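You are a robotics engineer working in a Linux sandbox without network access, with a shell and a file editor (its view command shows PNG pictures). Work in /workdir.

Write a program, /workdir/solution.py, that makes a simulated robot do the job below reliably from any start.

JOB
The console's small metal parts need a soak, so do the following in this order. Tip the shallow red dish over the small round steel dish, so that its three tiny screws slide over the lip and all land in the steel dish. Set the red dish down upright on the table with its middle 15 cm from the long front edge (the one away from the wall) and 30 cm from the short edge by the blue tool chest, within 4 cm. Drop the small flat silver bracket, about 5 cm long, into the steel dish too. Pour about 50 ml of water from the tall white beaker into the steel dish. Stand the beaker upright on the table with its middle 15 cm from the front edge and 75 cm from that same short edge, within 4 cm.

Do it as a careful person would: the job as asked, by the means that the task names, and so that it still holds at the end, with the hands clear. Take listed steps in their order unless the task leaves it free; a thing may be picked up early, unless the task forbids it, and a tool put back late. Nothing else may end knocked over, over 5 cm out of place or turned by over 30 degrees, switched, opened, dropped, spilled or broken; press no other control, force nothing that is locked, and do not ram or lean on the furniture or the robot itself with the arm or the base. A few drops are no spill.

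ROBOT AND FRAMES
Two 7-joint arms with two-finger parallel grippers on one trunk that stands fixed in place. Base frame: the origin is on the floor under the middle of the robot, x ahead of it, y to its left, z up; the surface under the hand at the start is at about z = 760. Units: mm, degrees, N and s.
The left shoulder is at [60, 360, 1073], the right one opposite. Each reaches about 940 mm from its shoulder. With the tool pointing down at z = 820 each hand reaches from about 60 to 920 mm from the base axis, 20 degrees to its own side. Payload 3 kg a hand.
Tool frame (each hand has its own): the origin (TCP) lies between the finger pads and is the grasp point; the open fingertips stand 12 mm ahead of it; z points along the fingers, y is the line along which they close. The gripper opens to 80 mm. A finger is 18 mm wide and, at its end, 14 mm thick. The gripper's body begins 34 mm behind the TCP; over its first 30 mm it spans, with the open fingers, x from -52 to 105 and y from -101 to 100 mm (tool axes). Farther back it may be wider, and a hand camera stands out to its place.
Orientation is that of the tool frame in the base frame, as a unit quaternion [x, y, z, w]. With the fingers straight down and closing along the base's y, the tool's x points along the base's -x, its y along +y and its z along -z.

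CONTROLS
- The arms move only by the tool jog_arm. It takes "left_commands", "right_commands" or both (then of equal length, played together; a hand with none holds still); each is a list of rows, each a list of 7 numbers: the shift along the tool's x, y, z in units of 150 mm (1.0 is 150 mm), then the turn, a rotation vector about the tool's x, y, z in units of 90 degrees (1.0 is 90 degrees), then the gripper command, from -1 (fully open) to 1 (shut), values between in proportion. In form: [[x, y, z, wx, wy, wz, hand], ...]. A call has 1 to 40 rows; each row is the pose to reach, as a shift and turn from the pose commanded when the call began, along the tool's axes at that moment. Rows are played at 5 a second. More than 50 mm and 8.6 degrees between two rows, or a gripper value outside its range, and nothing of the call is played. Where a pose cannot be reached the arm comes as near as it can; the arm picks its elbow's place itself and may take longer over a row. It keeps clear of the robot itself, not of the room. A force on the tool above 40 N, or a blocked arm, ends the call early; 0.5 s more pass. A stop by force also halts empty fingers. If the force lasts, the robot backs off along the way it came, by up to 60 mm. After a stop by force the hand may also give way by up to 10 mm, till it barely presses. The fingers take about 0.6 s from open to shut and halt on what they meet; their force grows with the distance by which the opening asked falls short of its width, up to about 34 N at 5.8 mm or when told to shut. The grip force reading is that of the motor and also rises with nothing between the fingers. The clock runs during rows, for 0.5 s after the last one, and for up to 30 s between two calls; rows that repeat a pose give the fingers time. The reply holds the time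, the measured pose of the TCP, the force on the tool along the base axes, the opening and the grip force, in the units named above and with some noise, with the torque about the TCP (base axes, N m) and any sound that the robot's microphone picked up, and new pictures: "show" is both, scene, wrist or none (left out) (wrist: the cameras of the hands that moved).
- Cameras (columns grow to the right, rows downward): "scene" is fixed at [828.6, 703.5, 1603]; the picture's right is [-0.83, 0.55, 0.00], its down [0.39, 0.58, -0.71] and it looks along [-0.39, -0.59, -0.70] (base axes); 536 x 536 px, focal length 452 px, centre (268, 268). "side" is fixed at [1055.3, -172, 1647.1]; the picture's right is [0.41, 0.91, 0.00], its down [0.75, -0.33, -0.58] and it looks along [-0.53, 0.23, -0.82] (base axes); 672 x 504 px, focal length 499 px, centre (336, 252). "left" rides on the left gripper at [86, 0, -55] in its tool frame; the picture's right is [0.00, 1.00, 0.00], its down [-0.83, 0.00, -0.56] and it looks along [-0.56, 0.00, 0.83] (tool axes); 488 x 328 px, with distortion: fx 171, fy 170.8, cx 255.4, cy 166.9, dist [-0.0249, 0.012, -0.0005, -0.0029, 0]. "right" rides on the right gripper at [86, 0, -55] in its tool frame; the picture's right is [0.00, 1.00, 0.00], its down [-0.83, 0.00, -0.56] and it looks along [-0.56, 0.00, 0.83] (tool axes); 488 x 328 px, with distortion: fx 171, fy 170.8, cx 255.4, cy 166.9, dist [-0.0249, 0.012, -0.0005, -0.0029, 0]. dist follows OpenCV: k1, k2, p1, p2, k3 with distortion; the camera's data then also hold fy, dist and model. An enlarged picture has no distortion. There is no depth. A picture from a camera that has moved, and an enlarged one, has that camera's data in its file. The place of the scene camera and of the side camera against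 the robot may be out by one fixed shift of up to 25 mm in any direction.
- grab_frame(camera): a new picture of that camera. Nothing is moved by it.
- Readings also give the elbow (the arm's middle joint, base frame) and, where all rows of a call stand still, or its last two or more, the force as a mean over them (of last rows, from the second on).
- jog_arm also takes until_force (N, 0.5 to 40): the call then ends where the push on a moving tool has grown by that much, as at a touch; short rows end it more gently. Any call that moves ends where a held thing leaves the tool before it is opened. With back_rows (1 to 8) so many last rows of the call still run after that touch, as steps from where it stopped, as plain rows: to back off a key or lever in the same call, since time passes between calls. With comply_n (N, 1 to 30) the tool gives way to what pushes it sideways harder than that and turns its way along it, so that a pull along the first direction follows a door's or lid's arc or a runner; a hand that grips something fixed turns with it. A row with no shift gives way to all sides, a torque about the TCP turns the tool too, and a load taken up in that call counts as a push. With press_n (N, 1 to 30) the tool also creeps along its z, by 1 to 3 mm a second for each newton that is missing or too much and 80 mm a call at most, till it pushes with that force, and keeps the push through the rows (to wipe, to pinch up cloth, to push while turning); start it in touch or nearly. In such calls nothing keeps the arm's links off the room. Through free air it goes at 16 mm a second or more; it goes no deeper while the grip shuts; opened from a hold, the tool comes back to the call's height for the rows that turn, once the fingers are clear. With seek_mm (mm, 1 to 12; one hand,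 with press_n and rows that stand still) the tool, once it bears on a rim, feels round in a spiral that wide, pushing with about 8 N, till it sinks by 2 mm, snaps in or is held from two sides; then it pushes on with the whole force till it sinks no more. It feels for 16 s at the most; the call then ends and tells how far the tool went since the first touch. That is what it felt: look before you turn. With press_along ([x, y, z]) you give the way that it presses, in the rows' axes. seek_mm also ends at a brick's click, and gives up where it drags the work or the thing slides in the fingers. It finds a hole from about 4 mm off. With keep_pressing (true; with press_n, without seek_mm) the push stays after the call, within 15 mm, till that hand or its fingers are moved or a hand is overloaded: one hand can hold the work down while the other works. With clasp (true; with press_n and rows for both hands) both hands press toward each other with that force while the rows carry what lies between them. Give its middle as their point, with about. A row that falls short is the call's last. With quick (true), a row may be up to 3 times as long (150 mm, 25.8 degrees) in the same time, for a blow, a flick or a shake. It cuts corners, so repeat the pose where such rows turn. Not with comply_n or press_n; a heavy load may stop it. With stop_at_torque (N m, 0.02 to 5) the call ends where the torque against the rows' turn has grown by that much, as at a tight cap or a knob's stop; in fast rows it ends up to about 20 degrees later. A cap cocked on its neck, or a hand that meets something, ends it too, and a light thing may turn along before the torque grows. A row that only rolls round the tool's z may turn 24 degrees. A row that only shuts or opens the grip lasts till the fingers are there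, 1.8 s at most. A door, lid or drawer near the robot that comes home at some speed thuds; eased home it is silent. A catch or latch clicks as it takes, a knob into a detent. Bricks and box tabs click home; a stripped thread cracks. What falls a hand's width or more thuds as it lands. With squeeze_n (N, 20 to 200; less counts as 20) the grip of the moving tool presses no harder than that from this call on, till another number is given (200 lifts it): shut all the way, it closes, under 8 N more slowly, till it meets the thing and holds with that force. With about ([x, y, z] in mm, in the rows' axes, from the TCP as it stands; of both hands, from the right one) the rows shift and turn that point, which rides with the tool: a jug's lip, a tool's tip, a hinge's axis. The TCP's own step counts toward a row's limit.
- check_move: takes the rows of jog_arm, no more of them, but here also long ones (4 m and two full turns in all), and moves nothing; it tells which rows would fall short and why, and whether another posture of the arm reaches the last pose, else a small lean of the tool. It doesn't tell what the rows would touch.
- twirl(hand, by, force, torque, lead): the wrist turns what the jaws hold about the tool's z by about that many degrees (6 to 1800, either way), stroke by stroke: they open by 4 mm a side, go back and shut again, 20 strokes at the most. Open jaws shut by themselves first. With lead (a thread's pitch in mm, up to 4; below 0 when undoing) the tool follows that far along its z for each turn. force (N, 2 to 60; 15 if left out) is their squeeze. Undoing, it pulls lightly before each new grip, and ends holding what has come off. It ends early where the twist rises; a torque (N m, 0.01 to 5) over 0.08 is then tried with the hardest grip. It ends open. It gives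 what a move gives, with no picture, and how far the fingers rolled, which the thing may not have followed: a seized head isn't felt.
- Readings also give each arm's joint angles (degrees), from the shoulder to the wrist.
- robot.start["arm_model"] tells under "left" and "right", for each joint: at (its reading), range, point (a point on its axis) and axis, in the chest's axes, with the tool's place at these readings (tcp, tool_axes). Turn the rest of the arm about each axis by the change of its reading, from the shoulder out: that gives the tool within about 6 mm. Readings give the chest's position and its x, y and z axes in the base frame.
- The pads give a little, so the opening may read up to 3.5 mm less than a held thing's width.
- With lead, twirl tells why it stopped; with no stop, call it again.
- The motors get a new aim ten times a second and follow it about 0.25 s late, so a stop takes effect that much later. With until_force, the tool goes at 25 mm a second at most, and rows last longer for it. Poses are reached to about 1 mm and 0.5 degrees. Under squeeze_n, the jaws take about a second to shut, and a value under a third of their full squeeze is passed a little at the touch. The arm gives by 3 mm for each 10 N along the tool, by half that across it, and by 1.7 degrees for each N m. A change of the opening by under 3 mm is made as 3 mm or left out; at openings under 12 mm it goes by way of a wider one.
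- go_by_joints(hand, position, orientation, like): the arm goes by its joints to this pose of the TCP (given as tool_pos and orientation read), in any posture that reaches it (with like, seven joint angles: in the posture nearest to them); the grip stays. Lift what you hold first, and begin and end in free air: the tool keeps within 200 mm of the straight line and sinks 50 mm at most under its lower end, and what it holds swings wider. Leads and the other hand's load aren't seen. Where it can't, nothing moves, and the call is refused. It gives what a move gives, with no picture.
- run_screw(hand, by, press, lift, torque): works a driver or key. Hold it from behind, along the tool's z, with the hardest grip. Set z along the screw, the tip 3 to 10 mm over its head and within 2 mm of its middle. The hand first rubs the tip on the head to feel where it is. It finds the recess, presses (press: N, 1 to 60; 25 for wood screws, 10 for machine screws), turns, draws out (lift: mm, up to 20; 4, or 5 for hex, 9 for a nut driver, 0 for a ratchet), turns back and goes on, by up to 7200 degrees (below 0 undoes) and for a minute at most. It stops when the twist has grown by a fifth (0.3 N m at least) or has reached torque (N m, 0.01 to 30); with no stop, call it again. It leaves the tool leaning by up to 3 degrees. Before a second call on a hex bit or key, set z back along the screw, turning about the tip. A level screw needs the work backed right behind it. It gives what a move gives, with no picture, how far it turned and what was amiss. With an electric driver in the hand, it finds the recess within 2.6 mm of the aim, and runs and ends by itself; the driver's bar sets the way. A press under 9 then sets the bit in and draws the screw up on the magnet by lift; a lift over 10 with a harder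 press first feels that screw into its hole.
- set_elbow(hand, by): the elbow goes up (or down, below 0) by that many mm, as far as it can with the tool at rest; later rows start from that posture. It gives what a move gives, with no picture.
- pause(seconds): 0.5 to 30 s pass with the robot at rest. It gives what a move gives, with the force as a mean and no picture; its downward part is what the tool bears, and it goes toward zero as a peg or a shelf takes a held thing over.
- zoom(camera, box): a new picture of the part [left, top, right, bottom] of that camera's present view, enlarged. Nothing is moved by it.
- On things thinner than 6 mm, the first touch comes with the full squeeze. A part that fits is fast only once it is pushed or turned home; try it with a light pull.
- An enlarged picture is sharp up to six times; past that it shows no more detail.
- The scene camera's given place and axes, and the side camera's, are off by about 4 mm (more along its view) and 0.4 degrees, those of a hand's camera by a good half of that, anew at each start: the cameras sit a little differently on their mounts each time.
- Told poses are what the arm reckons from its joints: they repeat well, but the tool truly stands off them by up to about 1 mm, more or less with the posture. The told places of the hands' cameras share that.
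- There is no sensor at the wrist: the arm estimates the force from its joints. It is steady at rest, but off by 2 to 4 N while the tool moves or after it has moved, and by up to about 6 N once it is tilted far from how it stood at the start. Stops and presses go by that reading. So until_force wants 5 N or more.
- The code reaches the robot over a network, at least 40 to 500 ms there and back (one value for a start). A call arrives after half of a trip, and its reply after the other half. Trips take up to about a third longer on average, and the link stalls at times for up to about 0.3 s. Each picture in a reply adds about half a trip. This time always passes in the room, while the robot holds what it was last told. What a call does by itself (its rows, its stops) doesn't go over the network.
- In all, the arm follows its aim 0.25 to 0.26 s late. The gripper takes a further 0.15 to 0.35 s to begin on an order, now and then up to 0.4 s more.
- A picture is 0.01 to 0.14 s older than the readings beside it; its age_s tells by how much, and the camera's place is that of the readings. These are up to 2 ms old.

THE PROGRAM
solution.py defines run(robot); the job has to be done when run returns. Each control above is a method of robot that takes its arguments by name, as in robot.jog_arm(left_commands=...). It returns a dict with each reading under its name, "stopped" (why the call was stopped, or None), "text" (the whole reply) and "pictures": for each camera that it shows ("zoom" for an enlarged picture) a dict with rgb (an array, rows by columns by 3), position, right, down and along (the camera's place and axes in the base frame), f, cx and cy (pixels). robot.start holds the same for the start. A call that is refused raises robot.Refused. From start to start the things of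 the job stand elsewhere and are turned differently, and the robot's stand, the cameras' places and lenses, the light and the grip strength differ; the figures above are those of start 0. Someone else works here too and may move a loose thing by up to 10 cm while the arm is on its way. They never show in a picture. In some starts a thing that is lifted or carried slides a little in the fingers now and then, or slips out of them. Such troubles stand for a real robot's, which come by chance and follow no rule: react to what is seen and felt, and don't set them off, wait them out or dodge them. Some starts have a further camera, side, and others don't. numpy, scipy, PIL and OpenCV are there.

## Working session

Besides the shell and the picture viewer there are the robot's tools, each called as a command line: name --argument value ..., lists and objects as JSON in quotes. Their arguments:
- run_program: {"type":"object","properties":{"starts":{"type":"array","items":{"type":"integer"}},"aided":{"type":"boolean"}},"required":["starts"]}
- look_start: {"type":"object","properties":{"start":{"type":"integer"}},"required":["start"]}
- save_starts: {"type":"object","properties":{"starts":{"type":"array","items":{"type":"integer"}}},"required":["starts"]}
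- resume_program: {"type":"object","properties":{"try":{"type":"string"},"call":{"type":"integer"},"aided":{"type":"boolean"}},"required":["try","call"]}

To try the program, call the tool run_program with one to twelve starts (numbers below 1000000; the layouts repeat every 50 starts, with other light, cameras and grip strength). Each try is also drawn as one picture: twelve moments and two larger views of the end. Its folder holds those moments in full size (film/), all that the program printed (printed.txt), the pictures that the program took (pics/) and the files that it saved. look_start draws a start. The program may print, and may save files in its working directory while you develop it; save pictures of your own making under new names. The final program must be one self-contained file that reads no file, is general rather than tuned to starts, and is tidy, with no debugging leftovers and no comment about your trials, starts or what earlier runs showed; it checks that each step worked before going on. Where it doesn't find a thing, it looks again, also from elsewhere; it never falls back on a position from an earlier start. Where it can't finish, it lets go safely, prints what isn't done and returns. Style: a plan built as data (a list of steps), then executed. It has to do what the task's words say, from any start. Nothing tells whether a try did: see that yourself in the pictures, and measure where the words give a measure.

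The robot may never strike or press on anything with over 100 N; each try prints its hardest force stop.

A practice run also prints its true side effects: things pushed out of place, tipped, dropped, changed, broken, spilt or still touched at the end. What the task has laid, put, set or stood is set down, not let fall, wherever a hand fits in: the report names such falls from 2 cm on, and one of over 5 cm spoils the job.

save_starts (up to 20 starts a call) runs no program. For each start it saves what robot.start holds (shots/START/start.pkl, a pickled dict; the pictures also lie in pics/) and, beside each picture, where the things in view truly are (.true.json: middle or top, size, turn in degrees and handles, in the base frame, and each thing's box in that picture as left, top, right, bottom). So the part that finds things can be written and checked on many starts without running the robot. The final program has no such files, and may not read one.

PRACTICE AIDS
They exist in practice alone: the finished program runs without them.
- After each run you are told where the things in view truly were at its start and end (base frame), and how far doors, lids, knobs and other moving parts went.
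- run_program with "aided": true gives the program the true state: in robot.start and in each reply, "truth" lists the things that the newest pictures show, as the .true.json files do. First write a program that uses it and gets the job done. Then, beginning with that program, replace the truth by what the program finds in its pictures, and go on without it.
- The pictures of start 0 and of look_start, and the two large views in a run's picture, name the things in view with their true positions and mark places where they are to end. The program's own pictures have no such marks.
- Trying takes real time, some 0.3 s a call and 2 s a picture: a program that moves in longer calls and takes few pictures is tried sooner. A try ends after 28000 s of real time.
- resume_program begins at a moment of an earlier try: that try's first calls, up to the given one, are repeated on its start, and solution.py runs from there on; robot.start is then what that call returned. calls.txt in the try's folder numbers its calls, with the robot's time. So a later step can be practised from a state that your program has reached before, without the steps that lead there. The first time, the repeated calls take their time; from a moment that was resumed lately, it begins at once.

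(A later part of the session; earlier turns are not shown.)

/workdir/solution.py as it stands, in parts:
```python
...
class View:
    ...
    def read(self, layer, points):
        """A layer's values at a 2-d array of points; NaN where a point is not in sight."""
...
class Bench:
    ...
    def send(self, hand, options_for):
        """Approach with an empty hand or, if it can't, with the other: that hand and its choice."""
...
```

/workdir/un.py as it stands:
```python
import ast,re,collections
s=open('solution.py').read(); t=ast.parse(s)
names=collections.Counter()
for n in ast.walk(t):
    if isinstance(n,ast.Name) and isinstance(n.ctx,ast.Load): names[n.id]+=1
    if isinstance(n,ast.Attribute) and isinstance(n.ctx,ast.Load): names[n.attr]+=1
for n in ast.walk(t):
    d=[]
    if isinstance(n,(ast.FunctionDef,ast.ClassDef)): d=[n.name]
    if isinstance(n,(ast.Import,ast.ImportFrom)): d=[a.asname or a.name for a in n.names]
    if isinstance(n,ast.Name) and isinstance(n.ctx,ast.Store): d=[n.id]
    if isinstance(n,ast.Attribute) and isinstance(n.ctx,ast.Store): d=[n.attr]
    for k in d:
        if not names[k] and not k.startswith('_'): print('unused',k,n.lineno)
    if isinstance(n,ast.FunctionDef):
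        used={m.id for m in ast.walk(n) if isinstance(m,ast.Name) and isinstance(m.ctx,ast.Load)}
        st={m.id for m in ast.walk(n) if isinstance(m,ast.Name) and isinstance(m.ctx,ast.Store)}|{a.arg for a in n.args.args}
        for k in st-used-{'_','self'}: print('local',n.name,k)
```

```bash
cd /workdir && sed -n 960,1385p solution.py
```

```text
    """Pinches of the wall, with the tool's pose in the vessel's frame.

    In the seat, x points to the lip that is poured over, opposite the fingers. A shallow
    vessel is approached more steeply than its wall stands, to keep the hand off the table.
    """
    for heading, side, pitch in product(range(-150, 151, 15), (1, -1), (0, -10, -20, 12, 25)):
        depth = 22 - 0.35 * abs(pitch) if vessel.deep else -1 - 0.1 * abs(pitch)
        pinch = shift(0, side * (vessel.outer(max(depth, 0)) - 1.4), -depth)
        seated, *steeper = (pinch @ turn("x", side * (less - vessel.flare)) @ DOWN @ turn("y", pitch)
                            for less in (0, 4, 10))
        seat = inv(seated) @ turn("z", -90 * side)
        for cost, tool in enumerate([seated] if vessel.deep else steeper):
            cost = 0.8 * cost + abs(pitch) / (15 if vessel.deep or pitch > 0 else 3)
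            yield Grasp(cost, turn("z", heading) @ tool, seat, 30 if vessel.deep else 18)


def plate_grasps(plate):
    """Grips of both upright ends, or across one of them, with the fingertips near the table."""
    holds = [(heading, 0, plate.length) for heading in (90, 270)]
    holds += [(heading, end * (plate.length / 2 - 4), plate.width)
              for heading, end in product((0, 180), (1, -1))]
    for (heading, along, width), skew, pitch, roll in product(
            holds, (0, 14, -14), (0, 20, -20, 35, -35), (0, 5, -5)):
        tool = (shift(along, 0, 0) @ turn("z", heading + skew) @ turn("x", roll) @ DOWN
                @ turn("y", pitch) @ shift(0, 0, -12))
        tips = moved(tool, list(product((-9, 9), (-width / 2 - 20, width / 2 + 20), (12,))))
        tool = raised(tool, 1.3 - plate.height - tips[:, 2].min())
        cost = abs(along) / 30 + abs(skew) / 12 + abs(pitch) / 20 + abs(roll) * width / 60
        yield Grasp(cost, tool, inv(tool), width + 18)


def hover(bench, hand, thing):
    """Go above the thing, turned for the best grasp within reach: the hand and that grasp."""
    room = bench.room(thing)

    def options(hand):
        for grasp in (rim_grasps if isinstance(thing, Vessel) else plate_grasps)(thing):
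            pose = bench.places[thing] @ grasp.tool
            near, hull = pose @ shift(0, 0, -30), hand.hull(grasp.aperture)
            cost = grasp.cost
            if isinstance(thing, Vessel):    # to which side the lip had better face
                cost += (pose @ grasp.seat)[1, 0] * hand.outward * (1 if thing.deep else -2)
            if moved(pose, HAND_BODY)[:, 2].min() > TABLE_Z + 10:
                cost += bench.awkwardness(hand, room, hull, [near, pose])
                yield Option(cost, [raised(near, 55), near, pose], grasp)

    hand, grasp = bench.send(hand, options)
    return hand, grasp


def pick_up(bench, hand, thing):
    """Take hold of the thing and lift it off the table; returns the hand that has it."""
    hand, grasp = hover(bench, hand, thing)
    hand.grip(grasp.aperture)
    bench.failed_poses.append(bench.places[thing] @ grasp.tool)
    for short in (26 - grasp.tool[2, 3], 0):
        shown = bench.confirm(hand, thing)
        target = (shown if isinstance(thing, Vessel) else bench.places[thing]) @ grasp.tool
        if hand.feel(target @ shift(0, 0, -short)) > 4:
            raise Setback(f"the hand met something on its way down to the {thing.name}")
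    bite = 3.5 * thing.shallow
    if bite:    # nearly shut, the leaning fingers have room to go deeper
        hand.grip(7)
        hand.feel(target @ shift(0, 0, bite))
    if hand.grip(0) < 1:
        raise Setback(f"the fingers missed the {thing.name}")
    bench.failed_poses.pop()
    bench.fallen.discard(thing)
    del bench.places[thing]
    hand.load, hand.seat, hand.slid = thing, raised(grasp.seat, -bite), 0
    hand.move(raised(hand.pose, 12), step=4)
    if isinstance(thing, Vessel):
        hand.follow_slide()
    return hand


def let_go(hand):
    """Open the fingers a little and draw them back."""
    hand.load = None
    hand.aperture = min(hand.reading("opening") + 12, 80)
    hand.play([raised(hand.pose, 1.5)] * 4)
    hand.move(hand.pose @ shift(0, 0, -50), step=12)


def put_down(bench, hand, aim, leeway):
    """Stand the load on free table within leeway of the aim, and let go of it."""
    thing, room, hull, options = hand.load, bench.room(), hand.hull(), []
    offsets = around(leeway * np.array([[0.3], [0.6], [1]]), np.arange(0, 360, 45)).reshape(-1, 3)
    for offset, heading in product([np.zeros(3), *offsets], range(0, 360, 15)):
        place = standing(shift(*offset) @ aim, thing) @ turn("z", heading)
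        pose = place @ inv(hand.seat)
        if bench.on_table(place[:3, 3]):
            cost = 3 * norm(offset) / leeway + apart(hand.pose, pose)[1] / 60
            cost += bench.awkwardness(hand, room, hull, [pose])
            options.append(Option(cost, [raised(pose, 12), pose]))
    bench.approach(hand, options)
    if isinstance(thing, Vessel):
        hand.follow_slide()
    bottom = moved(hand.pose @ hand.seat, (0, 0, -thing.height))
    short = hand.feel(raised(hand.pose, TABLE_Z - bottom[2] - 1))
    if short > 20:
        raise Setback(f"the {thing.name} met something above the table")
    bench.places[thing] = standing(hand.pose @ hand.seat, thing)
    let_go(hand)


def let_fall(bench, hand, dish):
    """Let go of the load as low over the middle of a dish as the fingers can open."""
    room, options = bench.room(), []
    for heading in range(0, 360, 15):
        tool = turn("z", heading) @ shift(-inv(hand.seat)[0, 3] / 2, 0, 0) @ inv(hand.seat)
        pose = bench.places[dish] @ tool
        cost = apart(hand.pose, pose)[1] / 60 + bench.awkwardness(hand, room, HAND_BODY, [pose])
        options.append(Option(cost, [raised(pose, 22), pose], tool))
    tool = bench.approach(hand, options)
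    bench.confirm(hand, dish)
    fingers_fit = hand.reading("opening") < 25
    hand.feel(raised(bench.places[dish] @ tool, -4 if fingers_fit else 13))
    bench.places[hand.load] = standing(hand.pose @ hand.seat, hand.load)
    let_go(hand)


def free_hands(bench):
    """Put down what the hands still hold, and draw them back."""
    for hand in bench.hands.values():
        thing, hand.load = hand.load, None
        if thing and hand.grip(0) <= 0.8:
            bench.fallen.add(thing)
            bench.places[thing] = standing(hand.pose @ hand.seat, thing)
        elif thing:
            hand.load = thing
            held = hand.pose @ hand.seat
            level = shift(*held[:3, 3]) @ turn("z", np.degrees(np.arctan2(-held[0, 1], held[1, 1])))
            cover, hull = bench.cover(10), hand.hull()
            way = stepped(hand.pose, [hand.pose, level @ inv(hand.seat)], 10, 5)
            hand.move(*(raised(pose, max(bench.lift_needed(cover, hull, pose), 0) + 5)
                        for pose in way), step=20)
            put_down(bench, hand, held, leeway=200)
        if hand.pose[2, 3] < TABLE_Z + 180:
            let_go(hand)


# ---------------------------------------------------------------- tilting a vessel

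def pouring_tilts(vessel, present, due):
    """The tilts, five a second, that pour the millilitres due out of those present.

    A trickle would run back along the wall. So the vessel is tilted as if for more,
    and righted while the stream is still full.
    """
    onset, peak = vessel.brim_tilt(present), vessel.brim_tilt(present - 1.4 * due - 20)
    return np.interp(range(13), (0, 3, 6, 10, 12), (onset - 8, onset - 3, peak, peak, onset - 8))


def tilting_way(bench, hand, over, tilts, cover):
    """Tool poses that tilt the load from beside a dish over it, each as low as the cover allows.

    over is the dish's pose, with x the way that the lip faces.
    """
    hull, way = hand.hull(), []
    short = 5 if hand.load.deep else 12    # the lip stays so far short of the dish's middle
    for tilt in tilts:
        beside = ramp(tilt, 40, 0)
        lip = over @ shift(-short - (68 - short) * beside, 0, 0) @ turn("y", tilt)
        pose = lip @ shift(-hand.load.radius, 0, 0) @ inv(hand.seat)
        way.append(raised(pose, bench.lift_needed(cover, hull, pose) + 6 * beside))
    return way


def tilt_over(bench, hand, into, tilts):
    """Take the load through the tilts over a dish; at the first of them nothing leaves it yet."""
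    cover, room, options = bench.cover(10), bench.room(), []
    for heading in range(-180, 180, 15):
        over = bench.places[into] @ turn("z", heading)
        way = tilting_way(bench, hand, over, np.linspace(0, max(tilts) + 3, 10), cover)
        height = np.mean([(pose @ hand.seat)[2, 3] for pose in way])
        hides_dish = hand.load.deep and (inv(over) @ bench.other(hand).pose)[0, 3] < -100
        backhanded = hand.load.shallow and over[1, 0] * hand.outward < 0.3
        off_table = not bench.on_table((way[0] @ hand.seat)[:3, 3])
        cost = height / 4 + apart(hand.pose, way[0])[1] / 10
        cost += 30 * (hides_dish or backhanded or off_table)
        cost += 30 * ramp(min(map(hand.wrist_bend, way)), 36, 10) ** 2
        cost += bench.awkwardness(hand, room, HAND_BODY, way)
        options.append(Option(cost, way, (heading, way)))
    heading, plan = bench.approach(hand, options)
    if hand.twisted():
        hand.raise_elbow()
        heading, plan = bench.approach(hand, options)

    def go_through(angles):
        over = bench.places[into] @ turn("z", heading)
        way = tilting_way(bench, hand, over, angles, bench.cover(10))
        if hand.first_miss(way) is not None:
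            bench.failed_poses.append(plan[-1])
            raise OutOfReach(f"the {hand.side} wrist cannot make the turn")
        hand.move(*way, step=25)

    def check_hold():
        hand.follow_slide()
        if hand.slid > (14 if hand.load.deep else 7):
            raise Setback(f"the {hand.load.name} is sliding out of the fingers")

    check_hold()
    go_through(np.linspace(0, tilts[0], 14))
    check_hold()
    bench.confirm(hand, into)
    go_through(tilts)
    hand.follow_slide()
    go_through(np.linspace(tilts[-1], 0, 14))


# ---------------------------------------------------------------- measuring

def gauge(bench, hand, vessel):
    """The millilitres in a standing vessel, once two slanting looks into it agree."""
    headings, found = set(range(-90, 91, 30)), []
    lookouts = partial(bench.lookouts, vessel, 135, OVER_RIM, headings=headings)
    for _ in range(5):
        hand, heading = bench.send(hand, lookouts)
        headings.remove(heading)
        hand.open_wide()
        view = bench.sight(hand, vessel)
        if view is None:
            bench.inspect(hand, vessel)
            continue
        pose, _ = fit_rim(view, vessel, bench.places[vessel])
        level = water_level(view, vessel, pose)
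        if level is not None:
            alike = [other for other in found if abs(other - level) < 0.6]
            if alike:
                return vessel.volume(np.mean([level, *alike]))
            found.append(level)
    raise Setback(f"the water in the {vessel.name} cannot be made out")


def parts_in(bench, hand, dish):
    """The area that small parts cover on the dish's floor."""
    view = bench.inspect(hand, dish)
    return parts_area(view, dish, bench.places[dish])


def calibrate(bench, hand, vessel):
    """Learn how far the hand's camera sits off its told place, from turned looks at a rim."""
    bench.withdraw(bench.other(hand))
    terms, misses = [], []
    for heading in np.array([-80, -25, 30]) * hand.outward:
        bench.approach(hand, bench.lookouts(vessel, 230, STEEP, hand, heading + np.array([0, 15, -15])))
        view = bench.sight(hand, vessel)
        if view is None:
            raise Missing(f"the {vessel.name} is not to be seen")
        pose, _ = fit_rim(view, vessel, bench.places[vessel])
        terms += list(np.c_[view.tool[:3, :3], -np.eye(3, 2)])
        misses += list((0, 0, TABLE_Z + vessel.height) - pose[:3, 3])
    solution = np.linalg.lstsq(terms, misses, rcond=None)[0]
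    if abs(terms @ solution - misses).max() > 3:
        raise Setback(f"the {vessel.name} has moved")
    hand.camera_offset = hand.camera_offset + solution[:3]


# ---------------------------------------------------------------- the steps

def survey(bench):
    """Find the table, the things on it and the heights of the clutter, each time from new places."""
    nudge = (0, 40, -40, 70)[bench.surveys % 4]
    bench.surveys += 1
    overviews, sweeps = [], {}
    for hand in bench.hands.values():
        for index in range(3):
            eye = 410 + nudge / 2, (130 + 160 * index + nudge) * hand.outward, 1260
            bench.approach(hand, [Option(0, [camera_at(eye, 0, 20)])])
            if index == 0:
                hand.open_wide()
                hand.learn_brown()
            overviews.append(hand.look())
    if bench.table is None:
        bench.table = find_table(overviews)
    for side, stations in (("left", range(670, 1111, 110)), ("right", range(610, 169, -110))):
        hand = bench.hands[side]
        sweeps[hand] = []
        for station in stations:
            poses = [camera_at(moved(bench.table, (depth, station + nudge, 420)), 0, 12)
                     for depth in range(280, 99, -20)]
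            bench.approach(hand, [Option(hand.strain(pose) + rank, [pose])
                                  for rank, pose in enumerate(poses)])
            sweeps[hand].append(hand.look())
    views, patch, bench.places = sum(sweeps.values(), overviews), Patch(*WORKSPACE, 2.5), {}
    for thing in bench.things:
        _, bench.places[thing] = spot(thing)(views, patch, bench.allowed(thing, patch), thing)
    explained = np.max([bench.footprint(one, 14) * (one.height + 40) for one in bench.things], axis=0)
    for hand in bench.hands.values():
        calibrate(bench, hand, min(STEEL_DISH, BEAKER, key=lambda vessel: abs(
            norm(bench.places[vessel][:2, 3] - hand.shoulder[:2]) - 450)))
    relief = measure_relief([[view.corrected(hand.camera_offset) for view in views]
                             for hand, views in sweeps.items()], bench.patch)
    bench.relief = relief * (relief > explained) * bench.on_table(bench.patch.points(TABLE_Z), 10)


def tip(bench, side, source, into, rest):
    """Tip a dish out over another, stand it at rest, and look into both."""
    hand = bench.hands[side]
    bench.inspect(hand, into)
    contents = parts_in(bench, hand, source)
    bench.screws = bench.screws or contents
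    if contents > 30:
        hand = pick_up(bench, hand, source)
        tilt_over(bench, hand, into, [*range(56, 105, 3), 104, 104, *range(104, 55, -8)])
        put_down(bench, hand, bench.table @ shift(*rest, 0), leeway=16)
        if parts_in(bench, hand, source) > 30:
            raise Setback(f"the {source.name} is not empty")
    bench.parts = parts_in(bench, hand, into)
    if bench.parts <= 0.6 * bench.screws:
        print(f"Not done in full: some of the screws do not show in the {into.name}.")


def set_down(bench, side, thing, where):
    """See that the thing stands at its place on the table, and move it there if it does not."""
    hand, goal = bench.hands[side], bench.table @ shift(*where, 0)
    bench.inspect(hand, thing)
    if gap(bench.places[thing], goal) > 22:
        hand = pick_up(bench, hand, thing)
        put_down(bench, hand, goal, leeway=16)
        bench.inspect(hand, thing)
        if gap(bench.places[thing], goal) > 22:
            raise Setback(f"the {thing.name} is off its place")


def drop(bench, side, thing, into):
    """Let a small part go inside a dish, and see that it lies there."""
    def landed():
        return parts_in(bench, hand, into) > bench.parts + 250

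    hand = bench.hands[side]
    if not landed():
        bench.inspect(hand, thing)
        hand = pick_up(bench, hand, thing)
        let_fall(bench, hand, into)
        if not landed():
            raise Setback(f"the {thing.name} is not in the {into.name}")
    bench.things.remove(thing)
    del bench.places[thing]


def pour(bench, side, source, into, millilitres, rest):
    """Pour over the lip, stand the vessel at rest, and read how much has left it."""
    hand = bench.hands[side]
    bench.inspect(hand, into)
    present = gauge(bench, hand, source)
    bench.water = bench.water or present
    poured = bench.water - present
    if poured < millilitres - 9:
        hand = pick_up(bench, hand, source)
        tilt_over(bench, hand, into, pouring_tilts(source, present, millilitres - poured))
        put_down(bench, hand, bench.table @ shift(*rest, 0), leeway=16)
        poured = bench.water - gauge(bench, hand, source)
    if poured < millilitres - 9:
        raise Setback(f"only {poured:.0f} ml are poured")
    verdict = "Not done as asked" if poured > millilitres + 12 else "Poured"
    print(f"{verdict}: {poured:.0f} ml have left the {source.name}.")


def clear_hands(bench):
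    for hand in bench.hands.values():
        bench.withdraw(hand)


ATTEMPTS = 8
RED_DISH_PLACE, BEAKER_PLACE = (150, 300), (150, 750)    # from the front edge and the short edge

PLAN = [
    ("look over the table", survey, {}),
    ("tip the screws into the steel dish", tip,
     {"side": "right", "source": RED_DISH, "into": STEEL_DISH, "rest": RED_DISH_PLACE}),
    ("set the red dish down", set_down,
     {"side": "right", "thing": RED_DISH, "where": RED_DISH_PLACE}),
    ("drop the bracket into the steel dish", drop,
     {"side": "right", "thing": BRACKET, "into": STEEL_DISH}),
    ("pour 50 ml into the steel dish", pour,
     {"side": "left", "source": BEAKER, "into": STEEL_DISH, "millilitres": 50, "rest": BEAKER_PLACE}),
    ("stand the beaker on the table", set_down,
     {"side": "left", "thing": BEAKER, "where": BEAKER_PLACE}),
    ("see that the red dish is still in place", set_down,
     {"side": "right", "thing": RED_DISH, "where": RED_DISH_PLACE}),
    ("take the hands away", clear_hands, {}),
]


def carry_out(robot, bench, words, step, arguments):
    """Do a step, starting it afresh with free hands after a setback; returns whether it is done."""
    trouble = None
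    for _ in range(ATTEMPTS):
        try:
            if trouble:
                free_hands(bench)
            if isinstance(trouble, Missing) and step is not survey:
                clear_hands(bench)
                survey(bench)
            step(bench, **arguments)
            return True
        except (Setback, robot.Refused) as setback:
            trouble = setback
            print(f"Could not {words} yet: {setback}"[:150])
    return False


def give_up(robot, bench):
    """Leave whatever is held on the table, or else on what is under it, and clear the hands."""
    with suppress(Setback, robot.Refused):
        free_hands(bench)
    for hand in bench.hands.values():
        with suppress(Setback, robot.Refused):
            if hand.load:
                hand.feel(at_height(hand.pose, TABLE_Z))
                let_go(hand)
            bench.withdraw(hand)


def run(robot):
    bench = Bench(robot)
    for index, entry in enumerate(PLAN):
        if not carry_out(robot, bench, *entry):
            give_up(robot, bench)
            print("Not done: " + "; ".join(words for words, _, _ in PLAN[index:]) + ".")
            return
```

```bash
cd /workdir && grep -n -B1 -A3 "hand, grasp = bench.send" src/d_job.py; cat fin.sh; ls runs/046_start100 | head -20; ls runs/046_start100/pics | head; ls runs/046_start100/pics | wc -l; df -h . | tail -1
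```

```text
54-
55:    hand, grasp = bench.send(hand, options)
56-    note("grasp", hand.side, bench.clearance(room, hand.hull(grasp.aperture), [bench.places[thing] @ grasp.tool]), grasp.aperture, Rotation.from_matrix((hand.pose @ DOWN)[:3, :3]).as_euler("ZXY", degrees=True))
57-    return hand, grasp
58-
#!/bin/bash
# final build: src without the debug lines
cd /workdir; cat src/*.py | grep -Pv '^\s*(if .*: )?(note|stash)\(' | python -c "
import sys,re
print(re.sub(r'\n{4,}','\n\n\n',sys.stdin.read()).rstrip())" > solution.py; python -c "import solution"; grep -n "note(\|stash(\|error(" solution.py; wc solution.py; awk 'length>104' solution.py | head; python -m pyflakes solution.py 2>&1 | head
calls.txt
film
film.png
log.pkl
notes.txt
pics
printed.txt
solution.py
000_left.json
000_left.png
000_right.json
000_right.png
000_scene.json
000_scene.png
000_side.json
000_side.png
003_right.json
003_right.png
186
/dev/vda        252G   15G   67G  19% /
```

```bash
cd /workdir && python - <<'E'
import re
p='src/d_job.py'; s=open(p).read()
i=s.index("    hand, grasp = bench.send(hand, options)"); j=s.index("    return hand, grasp\n",i)+len("    return hand, grasp\n")
s=s[:i]+"    return bench.send(hand, options)\n"+s[j:]
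open(p,'w').write(s)
E
./fin.sh; python un.py; cp solution.py final_a.py
```

```text
 1381  7548 62771 solution.py
python3.13: No module named pyflakes
unused run 1375
```

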